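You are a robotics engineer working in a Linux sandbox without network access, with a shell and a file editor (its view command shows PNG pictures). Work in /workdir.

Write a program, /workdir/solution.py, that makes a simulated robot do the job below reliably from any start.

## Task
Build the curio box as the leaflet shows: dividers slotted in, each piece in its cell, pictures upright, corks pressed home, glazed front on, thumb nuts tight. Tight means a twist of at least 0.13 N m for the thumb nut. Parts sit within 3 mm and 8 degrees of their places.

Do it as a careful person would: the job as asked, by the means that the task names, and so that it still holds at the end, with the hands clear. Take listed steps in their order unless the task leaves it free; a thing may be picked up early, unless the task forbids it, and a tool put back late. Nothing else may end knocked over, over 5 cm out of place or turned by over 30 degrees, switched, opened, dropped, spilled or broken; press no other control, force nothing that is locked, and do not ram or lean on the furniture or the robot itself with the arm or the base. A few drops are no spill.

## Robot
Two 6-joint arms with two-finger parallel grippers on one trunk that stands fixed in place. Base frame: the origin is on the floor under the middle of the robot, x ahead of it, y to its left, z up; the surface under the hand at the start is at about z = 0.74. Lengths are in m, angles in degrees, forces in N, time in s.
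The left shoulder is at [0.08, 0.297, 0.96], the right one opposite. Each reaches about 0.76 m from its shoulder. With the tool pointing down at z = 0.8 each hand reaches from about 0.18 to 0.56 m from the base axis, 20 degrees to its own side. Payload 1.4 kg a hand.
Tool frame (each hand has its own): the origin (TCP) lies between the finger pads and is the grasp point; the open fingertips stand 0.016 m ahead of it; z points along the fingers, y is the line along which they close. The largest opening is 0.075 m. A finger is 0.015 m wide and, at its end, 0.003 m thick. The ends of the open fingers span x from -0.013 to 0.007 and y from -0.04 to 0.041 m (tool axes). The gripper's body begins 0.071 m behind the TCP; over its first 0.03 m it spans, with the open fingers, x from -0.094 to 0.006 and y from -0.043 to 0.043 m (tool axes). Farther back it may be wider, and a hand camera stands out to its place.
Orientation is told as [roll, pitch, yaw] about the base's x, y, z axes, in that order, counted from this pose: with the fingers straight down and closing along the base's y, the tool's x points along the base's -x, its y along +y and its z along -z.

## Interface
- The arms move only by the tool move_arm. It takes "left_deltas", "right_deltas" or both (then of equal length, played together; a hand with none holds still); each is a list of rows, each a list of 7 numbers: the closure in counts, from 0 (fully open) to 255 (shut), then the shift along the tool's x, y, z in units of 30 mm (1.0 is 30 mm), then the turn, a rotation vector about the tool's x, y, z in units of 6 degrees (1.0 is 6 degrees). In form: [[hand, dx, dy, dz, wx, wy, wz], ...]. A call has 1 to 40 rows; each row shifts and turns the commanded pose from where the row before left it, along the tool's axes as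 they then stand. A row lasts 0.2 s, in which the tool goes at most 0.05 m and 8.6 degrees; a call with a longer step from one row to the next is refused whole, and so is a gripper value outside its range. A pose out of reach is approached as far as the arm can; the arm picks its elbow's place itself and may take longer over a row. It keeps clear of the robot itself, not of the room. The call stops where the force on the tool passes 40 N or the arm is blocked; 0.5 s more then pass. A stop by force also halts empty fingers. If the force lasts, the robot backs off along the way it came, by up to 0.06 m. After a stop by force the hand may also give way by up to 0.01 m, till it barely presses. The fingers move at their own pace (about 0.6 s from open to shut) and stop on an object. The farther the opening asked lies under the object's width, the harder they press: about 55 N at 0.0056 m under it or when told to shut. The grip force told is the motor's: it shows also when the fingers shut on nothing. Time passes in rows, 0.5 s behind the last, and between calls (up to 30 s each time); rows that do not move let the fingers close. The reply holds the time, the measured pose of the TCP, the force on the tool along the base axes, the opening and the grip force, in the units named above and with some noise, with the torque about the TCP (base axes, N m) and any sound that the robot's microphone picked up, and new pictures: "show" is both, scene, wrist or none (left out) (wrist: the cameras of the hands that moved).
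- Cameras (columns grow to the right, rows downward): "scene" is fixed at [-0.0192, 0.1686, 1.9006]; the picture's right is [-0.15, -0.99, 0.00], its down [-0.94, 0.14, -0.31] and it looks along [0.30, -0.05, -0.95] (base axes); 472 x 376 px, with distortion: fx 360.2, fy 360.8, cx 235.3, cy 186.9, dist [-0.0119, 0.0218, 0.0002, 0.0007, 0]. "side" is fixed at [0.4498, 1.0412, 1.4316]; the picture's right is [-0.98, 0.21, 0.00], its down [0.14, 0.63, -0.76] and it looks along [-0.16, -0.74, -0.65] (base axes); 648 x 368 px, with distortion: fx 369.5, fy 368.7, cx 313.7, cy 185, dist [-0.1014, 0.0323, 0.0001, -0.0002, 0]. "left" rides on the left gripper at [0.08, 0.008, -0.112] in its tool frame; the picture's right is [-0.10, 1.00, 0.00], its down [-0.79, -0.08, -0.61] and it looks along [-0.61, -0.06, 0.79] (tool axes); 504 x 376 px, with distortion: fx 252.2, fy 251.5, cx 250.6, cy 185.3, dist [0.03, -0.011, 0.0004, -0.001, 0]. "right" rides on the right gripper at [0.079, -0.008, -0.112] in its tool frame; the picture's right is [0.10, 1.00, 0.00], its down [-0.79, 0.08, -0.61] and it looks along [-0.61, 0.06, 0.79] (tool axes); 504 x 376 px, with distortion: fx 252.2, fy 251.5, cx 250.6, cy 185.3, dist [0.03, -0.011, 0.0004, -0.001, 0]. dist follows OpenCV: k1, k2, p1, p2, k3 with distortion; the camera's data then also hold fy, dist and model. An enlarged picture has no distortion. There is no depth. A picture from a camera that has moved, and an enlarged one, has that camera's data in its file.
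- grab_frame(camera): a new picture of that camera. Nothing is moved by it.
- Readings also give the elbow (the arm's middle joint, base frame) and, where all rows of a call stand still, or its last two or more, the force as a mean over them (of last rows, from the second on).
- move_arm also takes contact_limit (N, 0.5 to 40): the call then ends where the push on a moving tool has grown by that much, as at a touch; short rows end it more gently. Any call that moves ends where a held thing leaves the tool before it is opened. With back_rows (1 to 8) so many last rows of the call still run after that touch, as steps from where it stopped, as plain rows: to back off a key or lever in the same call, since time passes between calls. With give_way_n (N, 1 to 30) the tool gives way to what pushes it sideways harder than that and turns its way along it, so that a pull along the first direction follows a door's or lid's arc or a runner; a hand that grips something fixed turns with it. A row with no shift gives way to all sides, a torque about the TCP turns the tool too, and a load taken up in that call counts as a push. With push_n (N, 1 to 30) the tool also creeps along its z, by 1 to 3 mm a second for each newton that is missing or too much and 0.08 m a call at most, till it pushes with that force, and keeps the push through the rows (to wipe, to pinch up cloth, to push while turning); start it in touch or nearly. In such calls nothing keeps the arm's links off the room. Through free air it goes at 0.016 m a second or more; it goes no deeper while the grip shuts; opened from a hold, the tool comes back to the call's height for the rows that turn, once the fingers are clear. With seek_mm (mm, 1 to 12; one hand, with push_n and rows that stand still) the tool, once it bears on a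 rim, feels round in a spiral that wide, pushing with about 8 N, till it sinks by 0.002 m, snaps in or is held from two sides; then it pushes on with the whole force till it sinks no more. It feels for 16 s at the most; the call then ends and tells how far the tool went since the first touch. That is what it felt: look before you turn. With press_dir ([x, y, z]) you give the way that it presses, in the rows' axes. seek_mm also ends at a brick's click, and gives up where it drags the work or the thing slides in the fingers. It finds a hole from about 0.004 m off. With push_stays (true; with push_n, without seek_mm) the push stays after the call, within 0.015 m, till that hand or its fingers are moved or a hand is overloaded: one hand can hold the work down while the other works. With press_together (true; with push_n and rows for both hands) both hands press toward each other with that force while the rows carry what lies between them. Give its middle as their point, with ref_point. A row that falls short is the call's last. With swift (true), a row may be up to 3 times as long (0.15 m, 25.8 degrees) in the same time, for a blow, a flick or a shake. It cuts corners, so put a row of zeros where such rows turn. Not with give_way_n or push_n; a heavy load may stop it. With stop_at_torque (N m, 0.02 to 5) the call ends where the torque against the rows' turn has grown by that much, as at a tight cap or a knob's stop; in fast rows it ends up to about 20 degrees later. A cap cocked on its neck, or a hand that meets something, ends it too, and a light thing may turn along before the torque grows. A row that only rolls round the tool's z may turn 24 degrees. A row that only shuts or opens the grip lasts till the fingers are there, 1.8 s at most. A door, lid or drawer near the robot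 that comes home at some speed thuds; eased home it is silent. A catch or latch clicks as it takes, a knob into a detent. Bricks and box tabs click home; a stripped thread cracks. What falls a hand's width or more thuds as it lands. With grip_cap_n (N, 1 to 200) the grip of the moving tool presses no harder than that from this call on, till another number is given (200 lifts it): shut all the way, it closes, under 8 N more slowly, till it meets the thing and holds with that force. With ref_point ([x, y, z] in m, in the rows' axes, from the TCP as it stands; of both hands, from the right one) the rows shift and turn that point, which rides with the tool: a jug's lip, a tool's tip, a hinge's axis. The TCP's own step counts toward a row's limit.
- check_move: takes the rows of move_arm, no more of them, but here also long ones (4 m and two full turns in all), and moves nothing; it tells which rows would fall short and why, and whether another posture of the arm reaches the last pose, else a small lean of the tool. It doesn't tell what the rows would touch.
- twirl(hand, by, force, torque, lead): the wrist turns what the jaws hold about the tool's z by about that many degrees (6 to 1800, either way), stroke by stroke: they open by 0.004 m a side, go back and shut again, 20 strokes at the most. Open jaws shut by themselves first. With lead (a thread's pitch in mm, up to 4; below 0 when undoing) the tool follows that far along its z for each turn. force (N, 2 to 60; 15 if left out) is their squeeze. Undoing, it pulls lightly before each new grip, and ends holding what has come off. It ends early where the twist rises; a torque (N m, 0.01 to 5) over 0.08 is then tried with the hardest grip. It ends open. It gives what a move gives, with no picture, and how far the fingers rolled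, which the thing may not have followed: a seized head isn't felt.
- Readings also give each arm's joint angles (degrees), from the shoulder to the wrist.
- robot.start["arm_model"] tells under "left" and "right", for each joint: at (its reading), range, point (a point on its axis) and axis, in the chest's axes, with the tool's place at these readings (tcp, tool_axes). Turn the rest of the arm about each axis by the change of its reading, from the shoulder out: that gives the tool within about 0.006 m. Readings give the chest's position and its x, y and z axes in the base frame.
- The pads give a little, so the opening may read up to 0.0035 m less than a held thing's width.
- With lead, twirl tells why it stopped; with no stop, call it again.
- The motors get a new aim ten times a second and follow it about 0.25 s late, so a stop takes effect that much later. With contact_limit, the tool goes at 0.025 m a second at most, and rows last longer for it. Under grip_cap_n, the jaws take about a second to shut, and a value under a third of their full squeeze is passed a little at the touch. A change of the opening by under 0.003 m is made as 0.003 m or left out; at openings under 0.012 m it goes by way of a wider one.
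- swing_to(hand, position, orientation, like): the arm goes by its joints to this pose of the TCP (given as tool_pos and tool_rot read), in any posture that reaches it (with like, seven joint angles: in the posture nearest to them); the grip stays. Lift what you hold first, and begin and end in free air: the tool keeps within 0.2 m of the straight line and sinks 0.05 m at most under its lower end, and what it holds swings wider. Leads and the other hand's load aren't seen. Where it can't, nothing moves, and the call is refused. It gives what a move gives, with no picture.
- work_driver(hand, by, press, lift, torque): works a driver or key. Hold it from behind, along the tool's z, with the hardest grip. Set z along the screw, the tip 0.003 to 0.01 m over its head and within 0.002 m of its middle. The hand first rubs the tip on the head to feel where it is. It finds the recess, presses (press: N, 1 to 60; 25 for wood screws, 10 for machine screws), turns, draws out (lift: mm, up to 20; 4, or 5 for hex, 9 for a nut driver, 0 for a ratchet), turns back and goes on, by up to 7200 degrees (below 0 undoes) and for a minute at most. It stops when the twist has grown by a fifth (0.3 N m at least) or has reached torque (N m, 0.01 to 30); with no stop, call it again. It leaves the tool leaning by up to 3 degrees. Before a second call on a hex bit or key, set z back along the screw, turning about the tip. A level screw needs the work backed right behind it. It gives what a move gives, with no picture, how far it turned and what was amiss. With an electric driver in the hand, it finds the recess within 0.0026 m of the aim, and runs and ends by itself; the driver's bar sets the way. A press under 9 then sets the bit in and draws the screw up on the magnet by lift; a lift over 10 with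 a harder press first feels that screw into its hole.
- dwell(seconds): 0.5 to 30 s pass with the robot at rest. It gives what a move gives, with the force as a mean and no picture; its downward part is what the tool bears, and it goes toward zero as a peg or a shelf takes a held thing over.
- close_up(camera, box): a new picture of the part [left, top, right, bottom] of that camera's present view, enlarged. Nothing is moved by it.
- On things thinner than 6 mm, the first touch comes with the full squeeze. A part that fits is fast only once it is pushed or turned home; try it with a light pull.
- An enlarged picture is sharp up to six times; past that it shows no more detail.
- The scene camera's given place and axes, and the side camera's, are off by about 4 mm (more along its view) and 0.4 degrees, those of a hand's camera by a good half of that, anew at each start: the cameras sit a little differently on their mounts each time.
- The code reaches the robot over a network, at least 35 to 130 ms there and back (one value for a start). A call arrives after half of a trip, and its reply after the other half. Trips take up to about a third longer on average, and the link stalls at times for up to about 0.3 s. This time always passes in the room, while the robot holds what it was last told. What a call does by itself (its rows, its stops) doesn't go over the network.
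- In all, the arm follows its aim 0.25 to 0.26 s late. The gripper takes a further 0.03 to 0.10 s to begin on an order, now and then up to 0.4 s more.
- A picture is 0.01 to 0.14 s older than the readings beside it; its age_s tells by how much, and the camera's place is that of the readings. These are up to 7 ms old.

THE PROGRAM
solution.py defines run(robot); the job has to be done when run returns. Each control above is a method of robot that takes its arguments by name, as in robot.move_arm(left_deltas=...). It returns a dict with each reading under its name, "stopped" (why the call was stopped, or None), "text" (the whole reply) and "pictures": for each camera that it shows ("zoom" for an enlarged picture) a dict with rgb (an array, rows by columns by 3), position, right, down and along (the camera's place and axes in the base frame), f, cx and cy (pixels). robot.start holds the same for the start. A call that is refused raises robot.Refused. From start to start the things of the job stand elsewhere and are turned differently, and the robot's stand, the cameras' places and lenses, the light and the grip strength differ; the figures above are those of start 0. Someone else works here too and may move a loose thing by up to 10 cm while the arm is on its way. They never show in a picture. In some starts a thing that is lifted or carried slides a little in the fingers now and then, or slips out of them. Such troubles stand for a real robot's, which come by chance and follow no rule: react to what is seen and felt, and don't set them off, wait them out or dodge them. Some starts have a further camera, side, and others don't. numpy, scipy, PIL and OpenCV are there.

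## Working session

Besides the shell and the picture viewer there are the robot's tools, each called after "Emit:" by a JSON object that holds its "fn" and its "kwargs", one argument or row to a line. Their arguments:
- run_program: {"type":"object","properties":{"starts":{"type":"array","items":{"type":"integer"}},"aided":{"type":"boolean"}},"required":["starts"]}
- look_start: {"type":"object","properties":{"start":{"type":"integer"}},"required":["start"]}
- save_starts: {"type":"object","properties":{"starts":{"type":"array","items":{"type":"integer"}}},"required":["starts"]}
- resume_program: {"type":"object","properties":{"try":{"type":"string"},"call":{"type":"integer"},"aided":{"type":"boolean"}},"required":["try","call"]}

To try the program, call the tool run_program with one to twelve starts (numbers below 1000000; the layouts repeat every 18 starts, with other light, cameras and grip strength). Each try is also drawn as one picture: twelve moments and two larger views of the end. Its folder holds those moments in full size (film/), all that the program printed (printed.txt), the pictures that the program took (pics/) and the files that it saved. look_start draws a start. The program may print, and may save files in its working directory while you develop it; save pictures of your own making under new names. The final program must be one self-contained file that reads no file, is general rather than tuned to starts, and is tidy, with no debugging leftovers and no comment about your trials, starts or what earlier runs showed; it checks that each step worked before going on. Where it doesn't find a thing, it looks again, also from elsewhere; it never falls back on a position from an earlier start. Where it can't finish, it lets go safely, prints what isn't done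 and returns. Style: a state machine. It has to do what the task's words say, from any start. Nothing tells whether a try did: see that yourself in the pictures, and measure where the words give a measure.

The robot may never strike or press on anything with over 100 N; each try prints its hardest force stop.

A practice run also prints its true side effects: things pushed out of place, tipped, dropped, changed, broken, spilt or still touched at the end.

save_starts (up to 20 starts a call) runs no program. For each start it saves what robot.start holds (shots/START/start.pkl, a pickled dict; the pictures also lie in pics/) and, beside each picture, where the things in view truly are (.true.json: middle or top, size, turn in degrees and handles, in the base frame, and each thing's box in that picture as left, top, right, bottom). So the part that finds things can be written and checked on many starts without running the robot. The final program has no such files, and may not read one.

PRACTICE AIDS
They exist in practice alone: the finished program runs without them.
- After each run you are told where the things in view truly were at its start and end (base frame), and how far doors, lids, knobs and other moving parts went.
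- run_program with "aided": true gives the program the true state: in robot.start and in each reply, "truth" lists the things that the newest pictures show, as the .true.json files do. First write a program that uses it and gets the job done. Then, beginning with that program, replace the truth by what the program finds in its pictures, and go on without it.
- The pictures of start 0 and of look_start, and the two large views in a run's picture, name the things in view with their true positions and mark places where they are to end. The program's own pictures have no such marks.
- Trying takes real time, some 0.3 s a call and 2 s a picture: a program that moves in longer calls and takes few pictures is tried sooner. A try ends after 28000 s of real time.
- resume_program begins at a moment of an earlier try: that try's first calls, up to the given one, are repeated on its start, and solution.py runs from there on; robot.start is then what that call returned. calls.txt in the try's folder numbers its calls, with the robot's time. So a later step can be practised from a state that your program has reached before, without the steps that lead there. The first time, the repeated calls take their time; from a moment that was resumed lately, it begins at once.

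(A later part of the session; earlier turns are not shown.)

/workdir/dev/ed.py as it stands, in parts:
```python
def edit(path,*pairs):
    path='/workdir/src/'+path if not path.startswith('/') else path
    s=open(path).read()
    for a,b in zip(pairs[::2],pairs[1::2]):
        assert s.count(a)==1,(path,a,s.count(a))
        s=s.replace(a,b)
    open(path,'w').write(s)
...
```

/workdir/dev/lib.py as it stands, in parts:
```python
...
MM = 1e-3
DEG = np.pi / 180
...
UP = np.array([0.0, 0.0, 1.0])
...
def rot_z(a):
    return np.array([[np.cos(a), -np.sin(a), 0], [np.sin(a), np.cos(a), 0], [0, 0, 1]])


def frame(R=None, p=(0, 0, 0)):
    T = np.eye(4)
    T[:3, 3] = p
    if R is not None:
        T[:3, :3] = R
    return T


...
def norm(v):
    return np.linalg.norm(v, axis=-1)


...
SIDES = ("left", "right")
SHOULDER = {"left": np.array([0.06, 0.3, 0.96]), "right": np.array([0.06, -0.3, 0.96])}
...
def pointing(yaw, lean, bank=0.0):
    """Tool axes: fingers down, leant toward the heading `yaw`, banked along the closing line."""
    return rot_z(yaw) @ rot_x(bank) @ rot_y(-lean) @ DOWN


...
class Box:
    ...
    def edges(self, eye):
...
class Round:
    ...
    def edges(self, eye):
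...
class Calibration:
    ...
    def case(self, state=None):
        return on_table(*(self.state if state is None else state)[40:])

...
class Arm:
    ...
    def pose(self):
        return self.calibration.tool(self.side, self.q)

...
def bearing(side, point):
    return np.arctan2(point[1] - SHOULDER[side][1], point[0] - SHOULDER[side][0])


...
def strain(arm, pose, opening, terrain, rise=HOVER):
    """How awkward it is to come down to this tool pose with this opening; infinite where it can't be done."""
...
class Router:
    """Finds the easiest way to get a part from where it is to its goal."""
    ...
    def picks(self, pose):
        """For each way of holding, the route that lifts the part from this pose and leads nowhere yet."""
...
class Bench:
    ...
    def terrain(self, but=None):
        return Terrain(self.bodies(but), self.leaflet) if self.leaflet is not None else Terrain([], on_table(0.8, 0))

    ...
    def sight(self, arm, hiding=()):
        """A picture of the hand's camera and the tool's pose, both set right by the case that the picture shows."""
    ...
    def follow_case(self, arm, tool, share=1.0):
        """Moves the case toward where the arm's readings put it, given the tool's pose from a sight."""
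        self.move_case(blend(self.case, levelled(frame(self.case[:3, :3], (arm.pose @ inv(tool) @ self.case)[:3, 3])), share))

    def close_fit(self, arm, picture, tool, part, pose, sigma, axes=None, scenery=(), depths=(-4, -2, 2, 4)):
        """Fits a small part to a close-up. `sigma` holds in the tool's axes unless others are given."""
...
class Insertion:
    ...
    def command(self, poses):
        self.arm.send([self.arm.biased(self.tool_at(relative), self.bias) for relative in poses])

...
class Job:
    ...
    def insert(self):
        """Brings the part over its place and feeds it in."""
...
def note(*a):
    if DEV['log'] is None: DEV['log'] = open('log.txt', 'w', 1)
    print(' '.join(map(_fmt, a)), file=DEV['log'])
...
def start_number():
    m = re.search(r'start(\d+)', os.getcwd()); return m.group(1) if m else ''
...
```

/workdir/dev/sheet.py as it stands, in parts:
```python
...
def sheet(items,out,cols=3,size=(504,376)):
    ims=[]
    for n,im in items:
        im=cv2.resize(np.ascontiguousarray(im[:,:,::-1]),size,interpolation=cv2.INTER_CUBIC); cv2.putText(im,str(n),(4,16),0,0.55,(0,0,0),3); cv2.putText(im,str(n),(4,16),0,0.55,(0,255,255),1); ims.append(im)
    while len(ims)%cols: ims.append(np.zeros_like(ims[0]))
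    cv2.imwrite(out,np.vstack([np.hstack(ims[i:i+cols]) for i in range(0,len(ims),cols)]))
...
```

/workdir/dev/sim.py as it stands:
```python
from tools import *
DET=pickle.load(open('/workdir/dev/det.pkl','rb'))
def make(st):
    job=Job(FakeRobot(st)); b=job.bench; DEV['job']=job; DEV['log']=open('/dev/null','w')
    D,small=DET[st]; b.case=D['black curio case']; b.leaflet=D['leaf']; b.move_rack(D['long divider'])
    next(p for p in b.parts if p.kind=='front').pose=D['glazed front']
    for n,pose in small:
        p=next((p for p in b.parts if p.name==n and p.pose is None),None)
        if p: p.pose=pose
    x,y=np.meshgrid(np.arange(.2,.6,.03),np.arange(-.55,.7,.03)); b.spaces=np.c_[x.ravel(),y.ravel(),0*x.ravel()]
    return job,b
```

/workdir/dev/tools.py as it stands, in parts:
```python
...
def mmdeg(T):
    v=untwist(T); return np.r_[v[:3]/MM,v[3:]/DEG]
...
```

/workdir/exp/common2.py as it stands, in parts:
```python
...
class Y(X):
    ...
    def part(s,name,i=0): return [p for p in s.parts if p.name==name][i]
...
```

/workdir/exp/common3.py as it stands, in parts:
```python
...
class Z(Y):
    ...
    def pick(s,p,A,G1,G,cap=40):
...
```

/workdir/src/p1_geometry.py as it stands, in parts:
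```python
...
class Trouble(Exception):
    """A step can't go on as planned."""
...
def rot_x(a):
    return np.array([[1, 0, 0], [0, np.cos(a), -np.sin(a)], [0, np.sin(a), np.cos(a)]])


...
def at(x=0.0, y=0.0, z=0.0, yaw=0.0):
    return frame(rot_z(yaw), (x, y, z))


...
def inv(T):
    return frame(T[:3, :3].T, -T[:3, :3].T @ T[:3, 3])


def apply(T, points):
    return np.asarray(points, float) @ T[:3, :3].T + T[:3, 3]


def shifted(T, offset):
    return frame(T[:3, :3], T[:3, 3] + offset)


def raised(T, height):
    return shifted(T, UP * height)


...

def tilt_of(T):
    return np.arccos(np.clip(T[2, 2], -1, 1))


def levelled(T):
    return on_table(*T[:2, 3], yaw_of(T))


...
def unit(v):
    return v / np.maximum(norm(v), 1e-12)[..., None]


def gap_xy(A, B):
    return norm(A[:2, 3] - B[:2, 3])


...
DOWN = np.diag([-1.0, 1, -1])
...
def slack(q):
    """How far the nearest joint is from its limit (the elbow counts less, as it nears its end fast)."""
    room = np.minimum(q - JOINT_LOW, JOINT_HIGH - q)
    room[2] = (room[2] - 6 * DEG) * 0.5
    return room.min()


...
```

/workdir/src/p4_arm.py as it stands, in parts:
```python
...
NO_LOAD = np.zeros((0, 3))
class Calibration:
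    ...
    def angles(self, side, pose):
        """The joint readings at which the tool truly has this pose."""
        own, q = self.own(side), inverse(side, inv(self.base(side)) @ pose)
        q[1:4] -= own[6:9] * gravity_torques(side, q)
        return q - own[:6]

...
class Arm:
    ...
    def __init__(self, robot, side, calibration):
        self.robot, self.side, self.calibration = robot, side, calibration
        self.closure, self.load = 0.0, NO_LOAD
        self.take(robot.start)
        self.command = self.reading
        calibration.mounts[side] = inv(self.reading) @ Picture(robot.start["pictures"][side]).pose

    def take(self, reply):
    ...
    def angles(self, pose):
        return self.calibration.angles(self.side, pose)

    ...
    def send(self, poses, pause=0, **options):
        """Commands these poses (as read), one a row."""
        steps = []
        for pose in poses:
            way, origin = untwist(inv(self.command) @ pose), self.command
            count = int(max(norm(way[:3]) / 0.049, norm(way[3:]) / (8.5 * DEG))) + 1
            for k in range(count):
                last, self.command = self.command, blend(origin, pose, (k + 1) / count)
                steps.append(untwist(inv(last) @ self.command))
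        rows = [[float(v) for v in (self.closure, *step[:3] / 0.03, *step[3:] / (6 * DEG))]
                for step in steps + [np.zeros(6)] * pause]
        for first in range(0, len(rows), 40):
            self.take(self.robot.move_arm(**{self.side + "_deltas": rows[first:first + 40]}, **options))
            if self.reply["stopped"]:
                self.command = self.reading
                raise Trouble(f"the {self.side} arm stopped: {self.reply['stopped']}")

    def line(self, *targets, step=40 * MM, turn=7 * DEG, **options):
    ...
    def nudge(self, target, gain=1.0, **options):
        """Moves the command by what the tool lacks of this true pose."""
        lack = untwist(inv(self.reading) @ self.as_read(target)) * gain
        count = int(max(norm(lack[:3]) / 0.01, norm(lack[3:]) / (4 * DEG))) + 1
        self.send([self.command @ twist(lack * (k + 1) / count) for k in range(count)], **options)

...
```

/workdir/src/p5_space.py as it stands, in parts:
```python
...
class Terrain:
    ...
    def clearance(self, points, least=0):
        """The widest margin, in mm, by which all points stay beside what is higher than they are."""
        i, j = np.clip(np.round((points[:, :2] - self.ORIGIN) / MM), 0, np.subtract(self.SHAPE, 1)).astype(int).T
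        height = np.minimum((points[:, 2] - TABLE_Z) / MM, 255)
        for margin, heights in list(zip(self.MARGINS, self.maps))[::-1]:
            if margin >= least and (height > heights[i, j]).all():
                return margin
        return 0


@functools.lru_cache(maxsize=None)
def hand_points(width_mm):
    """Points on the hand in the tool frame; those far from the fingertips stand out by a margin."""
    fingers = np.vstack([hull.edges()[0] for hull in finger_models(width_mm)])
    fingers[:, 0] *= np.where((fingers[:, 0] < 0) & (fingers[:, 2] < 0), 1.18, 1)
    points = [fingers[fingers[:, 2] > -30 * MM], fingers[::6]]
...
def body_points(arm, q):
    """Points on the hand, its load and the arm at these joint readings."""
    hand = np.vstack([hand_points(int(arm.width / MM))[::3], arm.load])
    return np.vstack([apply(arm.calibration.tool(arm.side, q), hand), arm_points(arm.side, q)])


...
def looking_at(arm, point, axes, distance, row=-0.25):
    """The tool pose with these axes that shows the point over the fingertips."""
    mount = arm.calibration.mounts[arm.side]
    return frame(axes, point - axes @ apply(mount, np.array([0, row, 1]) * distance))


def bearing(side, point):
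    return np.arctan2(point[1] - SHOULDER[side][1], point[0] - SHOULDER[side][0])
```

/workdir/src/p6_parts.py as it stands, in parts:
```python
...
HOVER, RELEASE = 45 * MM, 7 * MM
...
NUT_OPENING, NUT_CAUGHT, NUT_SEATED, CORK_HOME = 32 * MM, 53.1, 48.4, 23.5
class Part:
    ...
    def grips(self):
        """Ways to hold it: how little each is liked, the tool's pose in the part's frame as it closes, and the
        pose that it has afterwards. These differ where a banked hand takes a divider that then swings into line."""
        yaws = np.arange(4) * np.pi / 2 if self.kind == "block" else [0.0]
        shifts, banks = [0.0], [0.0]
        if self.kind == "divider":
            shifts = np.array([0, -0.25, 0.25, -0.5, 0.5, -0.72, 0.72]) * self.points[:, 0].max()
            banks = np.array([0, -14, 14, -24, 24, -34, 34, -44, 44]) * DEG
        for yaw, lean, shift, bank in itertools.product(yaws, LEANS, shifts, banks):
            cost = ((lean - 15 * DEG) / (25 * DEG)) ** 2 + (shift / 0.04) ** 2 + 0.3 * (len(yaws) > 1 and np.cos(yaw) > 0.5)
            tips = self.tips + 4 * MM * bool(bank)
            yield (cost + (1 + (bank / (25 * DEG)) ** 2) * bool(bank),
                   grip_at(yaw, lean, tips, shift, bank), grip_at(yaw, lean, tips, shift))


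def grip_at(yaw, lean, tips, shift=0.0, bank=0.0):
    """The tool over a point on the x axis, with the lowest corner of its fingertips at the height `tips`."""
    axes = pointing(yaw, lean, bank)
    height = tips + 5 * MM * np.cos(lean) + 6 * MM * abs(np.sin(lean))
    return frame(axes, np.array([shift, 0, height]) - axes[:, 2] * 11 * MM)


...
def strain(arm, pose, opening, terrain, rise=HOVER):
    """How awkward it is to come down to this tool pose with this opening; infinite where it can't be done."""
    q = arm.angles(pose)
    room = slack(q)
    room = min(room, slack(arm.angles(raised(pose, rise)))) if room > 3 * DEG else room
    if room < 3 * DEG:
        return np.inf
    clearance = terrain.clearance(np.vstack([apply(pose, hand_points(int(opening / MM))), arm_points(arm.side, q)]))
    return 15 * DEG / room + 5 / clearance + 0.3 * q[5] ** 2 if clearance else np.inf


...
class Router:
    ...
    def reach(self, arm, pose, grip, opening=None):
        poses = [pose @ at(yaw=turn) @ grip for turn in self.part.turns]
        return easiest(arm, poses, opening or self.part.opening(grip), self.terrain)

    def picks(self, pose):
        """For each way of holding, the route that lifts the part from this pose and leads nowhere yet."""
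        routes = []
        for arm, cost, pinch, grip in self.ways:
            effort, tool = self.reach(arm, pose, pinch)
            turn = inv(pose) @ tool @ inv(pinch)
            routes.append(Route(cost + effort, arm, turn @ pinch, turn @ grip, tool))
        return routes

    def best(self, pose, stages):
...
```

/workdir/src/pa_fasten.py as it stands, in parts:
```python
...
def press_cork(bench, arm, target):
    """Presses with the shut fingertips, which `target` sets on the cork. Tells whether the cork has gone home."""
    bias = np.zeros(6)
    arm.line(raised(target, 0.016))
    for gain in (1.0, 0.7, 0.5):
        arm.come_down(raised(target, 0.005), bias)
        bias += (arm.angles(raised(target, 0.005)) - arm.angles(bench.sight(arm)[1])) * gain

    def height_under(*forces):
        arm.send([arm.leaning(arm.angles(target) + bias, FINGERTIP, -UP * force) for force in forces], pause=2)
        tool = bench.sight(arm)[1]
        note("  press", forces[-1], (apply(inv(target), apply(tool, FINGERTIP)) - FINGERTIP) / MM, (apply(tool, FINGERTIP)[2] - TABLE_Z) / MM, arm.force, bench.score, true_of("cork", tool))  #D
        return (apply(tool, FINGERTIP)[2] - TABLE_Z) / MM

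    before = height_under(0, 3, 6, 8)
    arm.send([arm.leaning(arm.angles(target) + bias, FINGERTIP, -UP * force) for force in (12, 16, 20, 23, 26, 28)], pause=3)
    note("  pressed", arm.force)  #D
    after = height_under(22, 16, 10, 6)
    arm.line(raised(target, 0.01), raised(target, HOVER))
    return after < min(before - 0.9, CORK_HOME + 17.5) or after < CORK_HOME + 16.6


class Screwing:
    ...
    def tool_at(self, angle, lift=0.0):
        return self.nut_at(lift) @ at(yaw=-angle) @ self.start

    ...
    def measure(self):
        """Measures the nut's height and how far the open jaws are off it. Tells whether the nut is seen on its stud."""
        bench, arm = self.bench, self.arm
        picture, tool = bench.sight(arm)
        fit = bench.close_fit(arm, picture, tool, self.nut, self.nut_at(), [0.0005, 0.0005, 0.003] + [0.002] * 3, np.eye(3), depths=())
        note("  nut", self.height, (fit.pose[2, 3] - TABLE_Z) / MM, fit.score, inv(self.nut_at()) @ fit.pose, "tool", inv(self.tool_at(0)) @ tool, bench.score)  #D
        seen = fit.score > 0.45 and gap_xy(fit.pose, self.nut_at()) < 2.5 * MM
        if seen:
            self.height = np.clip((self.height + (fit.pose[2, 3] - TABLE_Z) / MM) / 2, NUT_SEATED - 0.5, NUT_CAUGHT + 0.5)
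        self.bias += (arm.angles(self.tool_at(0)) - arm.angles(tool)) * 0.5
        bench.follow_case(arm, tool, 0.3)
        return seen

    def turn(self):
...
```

```bash
cd /workdir; ls runs/013_start4; head -c 3000 runs/013_start4/printed.txt; cat runs/013_start4/calls.txt | cut -c1-200 | head -40; sed -n '/^def run/,$p' runs/013_start4/solution.py | head -60
```

```text
calls.txt
film
film.png
log.txt
pics
pics.pkl
printed.txt
solution.py
survey.pkl
1 3.2 s move_arm
2 6.1 s move_arm
3 6.1 s grab_frame
4 6.2 s close_up
5 6.3 s close_up
6 6.3 s close_up
7 6.4 s close_up
8 6.5 s close_up
9 6.6 s close_up
10 6.6 s close_up
11 6.7 s close_up
12 6.8 s close_up
13 6.8 s close_up
14 6.9 s close_up
15 7.0 s close_up
16 7.0 s close_up
17 7.1 s close_up
18 7.2 s close_up
19 13.4 s move_arm
20 13.5 s grab_frame
21 15.9 s move_arm
22 16.0 s grab_frame
23 18.5 s move_arm
24 18.6 s grab_frame
25 22.6 s move_arm
26 22.6 s grab_frame
27 24.6 s move_arm
28 24.6 s grab_frame
29 27.4 s move_arm
30 27.5 s grab_frame
31 29.3 s move_arm
32 29.4 s grab_frame
33 33.0 s move_arm
34 33.1 s grab_frame
35 34.3 s move_arm
36 37.5 s move_arm
37 38.2 s move_arm
38 39.0 s move_arm
39 39.8 s move_arm
40 40.5 s move_arm
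def run(robot):
    x=X(robot); x.setup()
    try:
        x.park('left'); x.park('right'); x.survey(); x.calibrate('right'); A=x.arms['right']
        L=x.tp('long divider'); x.extra=[(L,rack_model())]; x.retile()
        def rack(rows=(0,1,2,3)):
            for lean in (15,25,35,45,55):
                T=looking_at(A,apply(L,[0,-.04,.02]),pointing(0,lean*DEG),.22)
                if x.free(A,T): break
            x.go(A,T); f=x.see(A,L,rack_model(rows),zoom=False,sig=[.01,.01,.005,.01,.01,.05],reach=20); x.say('rack',f.score,mmdeg(inv(L)@f.pose)); return f.pose
        K=rack()
        best=None
        for bank in range(0,50,2):
            for yaw,lean in itertools.product((90,-90),(0,10)):
                R=K[:3,:3]@pointing((yaw+90)*DEG,lean*DEG,bank*DEG*np.sign(yaw)*-1*-1); 
                if R[0,2]<0 and bank: R=K[:3,:3]@pointing((yaw+90)*DEG,lean*DEG,-bank*DEG*np.sign(yaw))
                T=frame(R,apply(K,[0,0,.040-.004])-R@[0,0,.011])
                if min(slack(A.angles(T)),slack(A.angles(raised(T,.05))))>5*DEG: best=best or (T,yaw,lean,bank)
        T=best[0]; x.say(best[1:],A.angles(T)/DEG)
        A.jaws(.024); x.go(A,raised(T,.04)); A.line(raised(T,.02)); A.settle(raised(T,.02)); x.P['a']=dump(A.picture()); A.line(T); A.settle(T); x.rep(A,'at',T)
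        A.jaws(0,grip_cap_n=10); x.rep(A,'shut',T); A.send([],pause=3); x.rep(A,'shut',T); x.P['b']=dump(A.picture())
        for k in range(7): A.send([shifted(A.command,[.0005,0,.005])],pause=2); x.rep(A,f'lift {A.q[2]/DEG:.0f}',T)
        x.P['c']=dump(A.picture(),tool=A.pose); side=Picture(robot.grab_frame(camera='side')['pictures']['side']); x.P['d']=dump(close_up(robot,'side',side,[A.pose[:3,3]],5))
        A.jaws(0,grip_cap_n=40); x.rep(A,'firm',T); x.P['e']=dump(A.picture(),tool=A.pose); x.P['f']=dump(close_up(robot,'side',side,[A.pose[:3,3]],5))
    finally: x.save()
```

```bash
cd /workdir; cut -c1-220 runs/013_start4/log.txt | tail -18
```

```text
right 1 0.47 328 -1.0 [  6.8 -11.4  10.7   0.4   3.2  -0.8] fing 0.79 99 [-0.1 -0.   0.3]
right off [-1.   0.4 -0.9  6.1 -1.1 -0.6] sag [ 5.  -1.5 24.2] base [17.  -0.8 -4.4] [ 0.7 -0.2] mount [-0.3 -0.1  0.1] [0.1 0.2 0.1]
rack 0.9159891598915989 [ 3.5 -0.6 -2.5 -0.1  0.1 -0.2]
(90, 10, 30) [ 14.1  71.9  41.1  30.3  -5.3 -84.2]
at [1.1 0.3 2.6] c [-0.4  0.2 -3.9] F [-3.5 -1.5 -0.7] w 24.1 0.1 
shut [ 0.2 -0.2  3.6] c [ 0.4  0.7 -4.7] F [2.7 0.8 1. ] w 4.4 12.5 
shut [ 0.  -0.2  3.5] c [ 0.5  0.7 -4.6] F [1.4 0.3 1.7] w 4.4 12.1 
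lift 39 [-0.5 -0.7  4.3] c [ 1.5  1.2 -0.4] F [-4.3 -0.7 -1.2] w 4.4 12.1 
lift 38 [-1.1 -0.6  7.5] c [2.6 1.1 1.5] F [-3.3 -1.7 -1.2] w 4.1 11.0 
lift 37 [-2.6 -0.8 11.9] c [4.4 1.2 2.3] F [-4.4 -0.7 -1.8] w 3.7 8.7 
lift 36 [-1.8 -0.8 13.9] c [4.1 1.2 5.4] F [ 2.   0.2 -2.1] w 3.7 9.0 
lift 36 [-3.3 -1.9 19.2] c [6.  2.2 5.2] F [-3.7 -0.8 -0.3] w 3.4 6.9 
lift 35 [-0.8 -2.6 23.2] c [4.1 2.9 6. ] F [-3.9 -0.7 -0.3] w 3.7 8.8 
lift 33 [ 0.1 -3.4 28. ] c [3.7 3.7 6.1] F [-2.5 -0.7 -1.9] w 3.7 8.0 
firm [-4.6 -3.5 28.2] c [8.1 3.7 6.4] F [-4.1 -1.7 -0.9] w 2.0 50.9 
```

```bash
cd /workdir; cat > dev/t48.py <<'EOF'
from sim import *
TIP=np.array([[x,y,z] for x,y,z in [(-6,1,16.3),(5.5,1,16.3),(-6,-1,16.3),(5.5,-1,16.3),(-7.7,2.5,14.3),(7,2.5,14.3),(-7.7,-2.5,14.3),(7,-2.5,14.3)]])*MM
for st in range(18):
    job,b=make(st)
    for p in b.parts[:4]: p.pose=b.case@p.goal; p.placed=True
    for p in b.parts[4:]:
        if p.pose is None: print(st,p.name,'missing'); continue
        side=min(SIDES,key=lambda s:norm(p.pose[:2,3]-SHOULDER[s][:2])); d=norm(p.pose[:2,3]-SHOULDER[side][:2]); arm=job.arms[side=='right']
        if d>0.63:
            ter=b.terrain(p); R=Router(job.arms,p,b.case@p.goal,ter); c=min(k.cost for k in R.picks(p.pose)); txt=''
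            if c>9:
                h=bearing(side,p.pose[:3,3]); top=p.points[:,2].max()
                for far in (0,0.008):
                    pt=p.pose[:3,3]+[far*np.cos(h),far*np.sin(h),top]; opts=[]
                    for lean in range(30,80,3):
                        for roll in (0,30,-30,60,-60,90,-90,105,-105):
                            A=pointing(h,lean*DEG)@rot_z(roll*DEG); w=TIP@A.T; tip=np.array([0,0,.0155]); T=frame(A,pt-A@tip+UP*((A@tip)[2]-w[:,2].min()))
                            s=strain(arm,T,0,ter,0.015)
                            if s<np.inf: opts.append((round(s,1),lean,roll))
                    txt+=f' | far{far*1e3:.0f} {sorted(opts)[:3]}'
            print(st,p.name,mmdeg(p.pose)[[0,1,5]].round(),f'd{d/MM:.0f} c{c:.1f}',txt.replace('np.float64',''),flush=True)
        p.pose=b.case@p.goal; p.placed=True
EOF
cd dev; time python3 t48.py
```

```text
3 fish block [ 723. -285.  159.] d663 c3.5 
4 bee block [ 777. -141.  159.] d734 cinf  | far0 [((2.1), 63, -60), ((2.1), 63, 60), ((2.1), 66, -90)] | far8 [((2.4), 66, -90), ((2.4), 66, 90), ((2.6), 63, -90)]
4 thumb nut [681. 535.   0.] d664 c3.1 
4 thumb nut missing
5 green jar [ 749. -188.    0.] d698 cinf  | far0 [((1.4), 60, 60), ((1.4), 63, 60), ((1.5), 57, 60)] | far8 [((1.5), 60, 60), ((1.5), 63, 60), ((1.6), 57, 60)]
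5 bee block [ 699. -380.   69.] d644 c2.9 
7 thumb nut [668. 549.   0.] d657 cinf  | far0 [((1.5), 57, -60), ((1.5), 60, -60), ((1.5), 63, -60)] | far8 [((1.8), 45, -60), ((1.9), 54, -90), ((1.9), 57, -90)]
8 green jar [ 701. -288.    0.] d641 c3.4 
12 bee block [ 750. -206.  108.] d696 cinf  | far0 [((1.4), 60, -60), ((1.4), 63, -60), ((1.5), 57, -60)] | far8 [((2.3), 60, -60), ((2.3), 63, -60), ((2.4), 57, -60)]
12 thumb nut [678. 573.   0.] d676 c3.5 
16 blue jar [ 753. -396.    0.] d700 cinf  | far0 [((1.4), 63, -60), ((1.4), 63, 60), ((1.5), 57, -60)] | far8 [((1.5), 60, -60), ((1.5), 60, 60), ((1.5), 63, -60)]
16 bee block [ 752. -225.   18.] d696 cinf  | far0 [((1.4), 60, -60), ((1.4), 60, 60), ((1.4), 63, -60)] | far8 [((1.4), 63, -60), ((1.4), 63, 60), ((1.5), 60, -60)]
17 watch block [ 761. -120.  147.] d723 cinf  | far0 [((1.7), 63, -60), ((1.7), 63, 60), ((1.9), 60, -60)] | far8 [((1.9), 63, -60), ((1.9), 63, 60), ((2.1), 63, -90)]
17 fish block [ 725. -333.   24.] d665 c4.5 
real	0m3.855s
user	0m3.749s
sys	0m0.173s
```

```bash
cd /workdir; cat > dev/t49.py <<'EOF'
from sim import *
items=[]
for st in (4,5,7,12,16,17):
    job,b=make(st); ter=b.terrain(); h=ter.maps[0][:900,200:1500]; im=cv2.applyColorMap(np.clip(h.astype(int)*5,0,255).astype(np.uint8),cv2.COLORMAP_VIRIDIS)[...,::-1].copy()
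    for s in SIDES:
        for r in (640,680): cv2.circle(im,(int(SHOULDER[s][1]/MM+600),60),r,(255,255,255),2)
    items.append((str(st),cv2.resize(im[::-1,::-1],None,fx=.45,fy=.45,interpolation=cv2.INTER_AREA)))
sheet(items,'/workdir/v/a.png',cols=2)
EOF
cd dev; python3 t49.py
```

```text
(no output)
```

View /workdir/v/a.png

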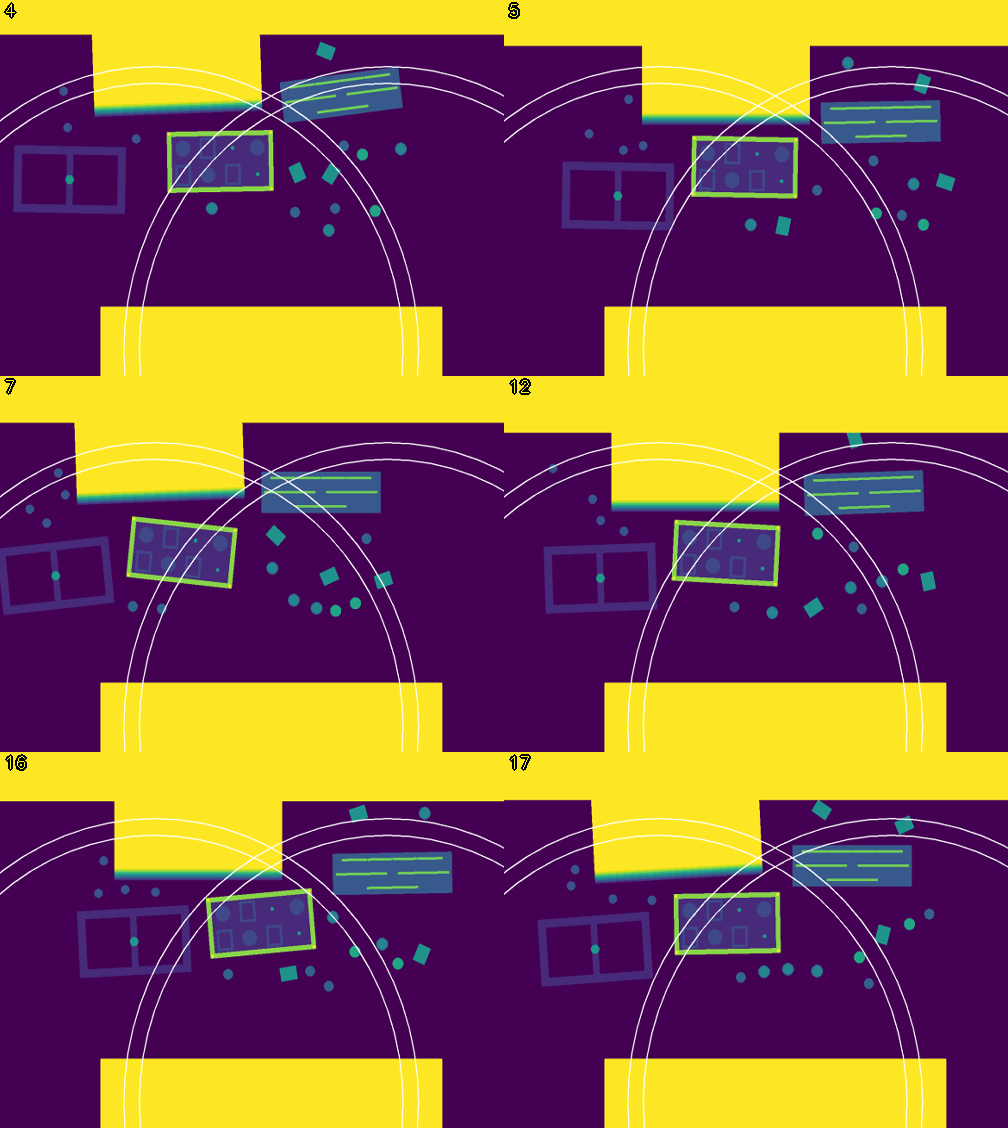

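```bash
cd /workdir; cat > /tmp/e1.py <<'EOF'
import sys; sys.path.insert(0,'dev'); from ed import *
edit('p1_geometry.py','''def tilt_of(T):
    return np.arccos(np.clip(T[2, 2], -1, 1))
''','''def tilt_of(T):
    return np.arccos(np.clip(T[2, 2], -1, 1))


def toward(heading):
    return rot_z(heading)[:, 0]
''')
edit('p4_arm.py','''            if self.reply["stopped"]:
                self.command = self.reading
                raise Trouble(f"the {self.side} arm stopped: {self.reply['stopped']}")
''','''            self.heard += self.reply["text"].count("heard: snap")
            if self.reply["stopped"] or "out of reach" in self.reply["text"]:
                self.command, self.in_step = self.reading, False
                raise Trouble(f"the {self.side} arm stopped: {self.reply['stopped'] or 'it fell short'}")

    def get_in_step(self):
        """After a stop the robot's commanded pose is only roughly known; an absolute move sets it anew."""
        roll, pitch, yaw = Rotation.from_matrix(self.command[:3, :3] @ DOWN).as_euler("xyz", degrees=True)
        self.take(self.robot.swing_to(hand=self.side, position=self.command[:3, 3].tolist(), orientation=[roll, pitch, yaw]))
        self.in_step = True
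''',
'''        self.closure, self.load = 0.0, NO_LOAD
''','''        self.closure, self.load, self.heard, self.in_step = 0.0, NO_LOAD, 0, True
''')
edit('p5_space.py','''        return 0


@functools''','''        return 0

    def shows(self, eye, point):
        """Whether the line of sight passes over everything."""
        return self.clearance(np.linspace(point, eye, 40)) > 0


@functools''',
'''def bearing(side, point):
    return np.arctan2(point[1] - SHOULDER[side][1], point[0] - SHOULDER[side][0])
''','''def bearing(side, point):
    return np.arctan2(point[1] - SHOULDER[side][1], point[0] - SHOULDER[side][0])


def viewpoints(arms, points, terrain):
    """Arms and tool poses whose camera shows these points, the best first."""
    middle, options = points.mean(0), []
    for arm, yaw, lean, distance in itertools.product(arms, (0, -25, 25, -50, 50), (25, 10, 40, 55), (0.2, 0.27, 0.36)):
        pose = looking_at(arm, middle, pointing(bearing(arm.side, middle) + yaw * DEG, lean * DEG), distance)
        q = arm.angles(pose)
        if slack(q) > 4 * DEG and terrain.clearance(body_points(arm, q) - UP * 0.025, 12):
            eye = (pose @ arm.calibration.mounts[arm.side])[:3, 3]
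            seen = np.mean([terrain.shows(eye, point) for point in points])
            options.append((seen - distance + 0.5 * unit(eye - middle)[2] - 0.1 * abs(q[0]), arm, pose))
    return [option[1:] for option in sorted(options, key=lambda option: -option[0])]
''')
edit('p6_parts.py','''            tips = self.tips + 4 * MM * bool(bank)
            yield (cost + (1 + (bank / (25 * DEG)) ** 2) * bool(bank),
                   grip_at(yaw, lean, tips, shift, bank), grip_at(yaw, lean, tips, shift))


def grip_at(yaw, lean, tips, shift=0.0, bank=0.0):
    """The tool over a point on the x axis, with the lowest corner of its fingertips at the height `tips`."""
    axes = pointing(yaw, lean, bank)
    height = tips + 5 * MM * np.cos(lean) + 6 * MM * abs(np.sin(lean))
    return frame(axes, np.array([shift, 0, height]) - axes[:, 2] * 11 * MM)
''','''            grip = grip_at(yaw, lean, 35 * MM - PINCH() if bank else self.tips, shift)
            edge = at(z=35 * MM - PINCH() / 2)
            yield (cost + (3 + (bank / (20 * DEG)) ** 2 + (lean / (15 * DEG)) ** 2) * bool(bank),
                   edge @ frame(rot_x(bank)) @ inv(edge) @ grip, grip)


def PINCH(): return CONFIG.get("pinch", {}).get(start_number(), [6])[0] * MM


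def grip_at(yaw, lean, tips, shift=0.0):
    """The tool over a point on the x axis, with the lowest corner of its fingertips at the height `tips`."""
    axes = pointing(yaw, lean)
    height = tips + 5 * MM * np.cos(lean) + 6 * MM * abs(np.sin(lean))
    return frame(axes, np.array([shift, 0, height]) - axes[:, 2] * 11 * MM)
''',
'''    return 15 * DEG / room + 5 / clearance + 0.3 * q[5] ** 2 if clearance else np.inf
''','''    return 15 * DEG / room + 5 / clearance + 0.3 * q[5] ** 2 + q[0] ** 4 if clearance else np.inf
''',
'''            effort, tool = self.reach(arm, pose, pinch)
            turn''','''            effort, tool = self.reach(arm, pose, pinch)
            if effort < np.inf and self.part.small:
                eye = (raised(tool, HOVER) @ arm.calibration.mounts[arm.side])[:3, 3]
                effort += 5 * (not self.terrain.shows(eye, apply(pose, self.part.middle)))
            turn''')
open('src/p6_parts.py','a').write('''

class Drag(NamedTuple):
    """A pull on a part that no grip reaches: the tool's pose in the part's frame, and the way that the part goes."""
    cost: float
    arm: Arm
    touch: np.ndarray
    way: np.ndarray


def plan_drag(arms, part, pose, router):
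    """The best way to draw a part nearer with the shut fingertips on its far edge; None if there is none."""
    arm = min(arms, key=lambda arm: norm(pose[:2, 3] - SHOULDER[arm.side][:2]))
    ahead, rim = bearing(arm.side, pose[:3, 3]), apply(frame(pose[:3, :3]), part.points)
    rim = rim[rim[:, 2] > rim[:, 2].max() - 0.5 * MM]
    sides = ConvexHull(rim[:, :2]).equations
    footprint = apply(pose, np.vstack([solid.edges(np.ones(3))[0] for solid in part.bulk]) * [1, 1, 0] + 2 * MM * UP)
    options = []
    for aside, length in itertools.product((0, -20, 20, -40, 40, -60, 60), (0.02, 0.035, 0.05, 0.07)):
        back = toward(ahead + aside * DEG)
        if not all(router.terrain.clearance(footprint - back * gone, 4) for gone in np.arange(0.01, length + 0.005, 0.005)):
            continue
        end = shifted(pose, -back * length)
        later = min(12 + 100 * (norm(end[:2, 3] - SHOULDER[arm.side][:2]) - 0.6), *(pick.cost for pick in router.picks(end)))
        edge = 1 / np.max(sides[:, :2] @ back[:2] / -sides[:, 2])
        for lean, roll, overhang in itertools.product((45, 52, 58, 63, 68), (-60, 60, -90, 90), (4 * MM, -7 * MM)):
            axes = pointing(ahead, lean * DEG) @ rot_z(roll * DEG)
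            contact = np.array([6.5 * MM * (abs(roll) < 80), -np.sign(roll) * 2.5 * MM, 14 * MM - max(overhang, 0)])
            tool = frame(axes, pose[:3, 3] + back * (edge + min(overhang, 0)) + UP * rim[0, 2] - axes @ contact)
            effort = max(strain(arm, shifted(tool, -back * gone), 0, router.terrain, 0.03) for gone in (0, length / 2, length))
            if overhang > 0 or part.kind != "jar":
                cost = later + effort + 3 * (overhang < 0) + (aside / 40) ** 2 + 20 * length
                options.append(Drag(cost, arm, inv(pose) @ tool, -back * length))
    return min((drag for drag in options if drag.cost < np.inf), key=lambda drag: drag.cost, default=None)
''')
edit('pa_fasten.py','''    before = height_under(0, 3, 6, 8)
''','''    snaps, before = arm.heard, height_under(0, 3, 6, 8)
''','''    return after < min(before - 0.9, CORK_HOME + 17.5) or after < CORK_HOME + 16.6
''','''    note("  snaps", arm.heard - snaps)  #D
    return arm.heard > snaps or after < min(before - 0.9, CORK_HOME + 17.5) or after < CORK_HOME + 16.6
''',
'''        bench.follow_case(arm, tool, 0.3)
        return seen
''','''        if gap_xy(tool, self.tool_at(0)) > 2.5 * MM:
            arm.nudge(arm.pose @ inv(tool) @ self.tool_at(0))
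        return seen
''','''        picture, tool = bench.sight(arm)
        fit = bench.close_fit(arm, picture, tool, self.nut''','''        picture, tool = bench.sight(arm)
        fit = bench.close_fit(arm, picture, tool, self.nut''')
EOF
python3 /tmp/e1.py; cat dev/ed.py; grep -h "heard" runs/033*/log.txt | head
```

```text
def edit(path,*pairs):
    path='/workdir/src/'+path if not path.startswith('/') else path
    s=open(path).read()
    for a,b in zip(pairs[::2],pairs[1::2]):
        assert s.count(a)==1,(path,a,s.count(a))
        s=s.replace(a,b)
    open(path,'w').write(s)
def between(path,a,b,new):
    path='/workdir/src/'+path
    s=open(path).read(); assert s.count(a)==1,(a,s.count(a)); i=s.index(a); j=s.index(b,i+1) if b else len(s)
    open(path,'w').write(s[:i]+new+s[j:])
    SOUND 232 heard: snap
    SOUND 296 heard: snap
    SOUND 355 heard: snap
```

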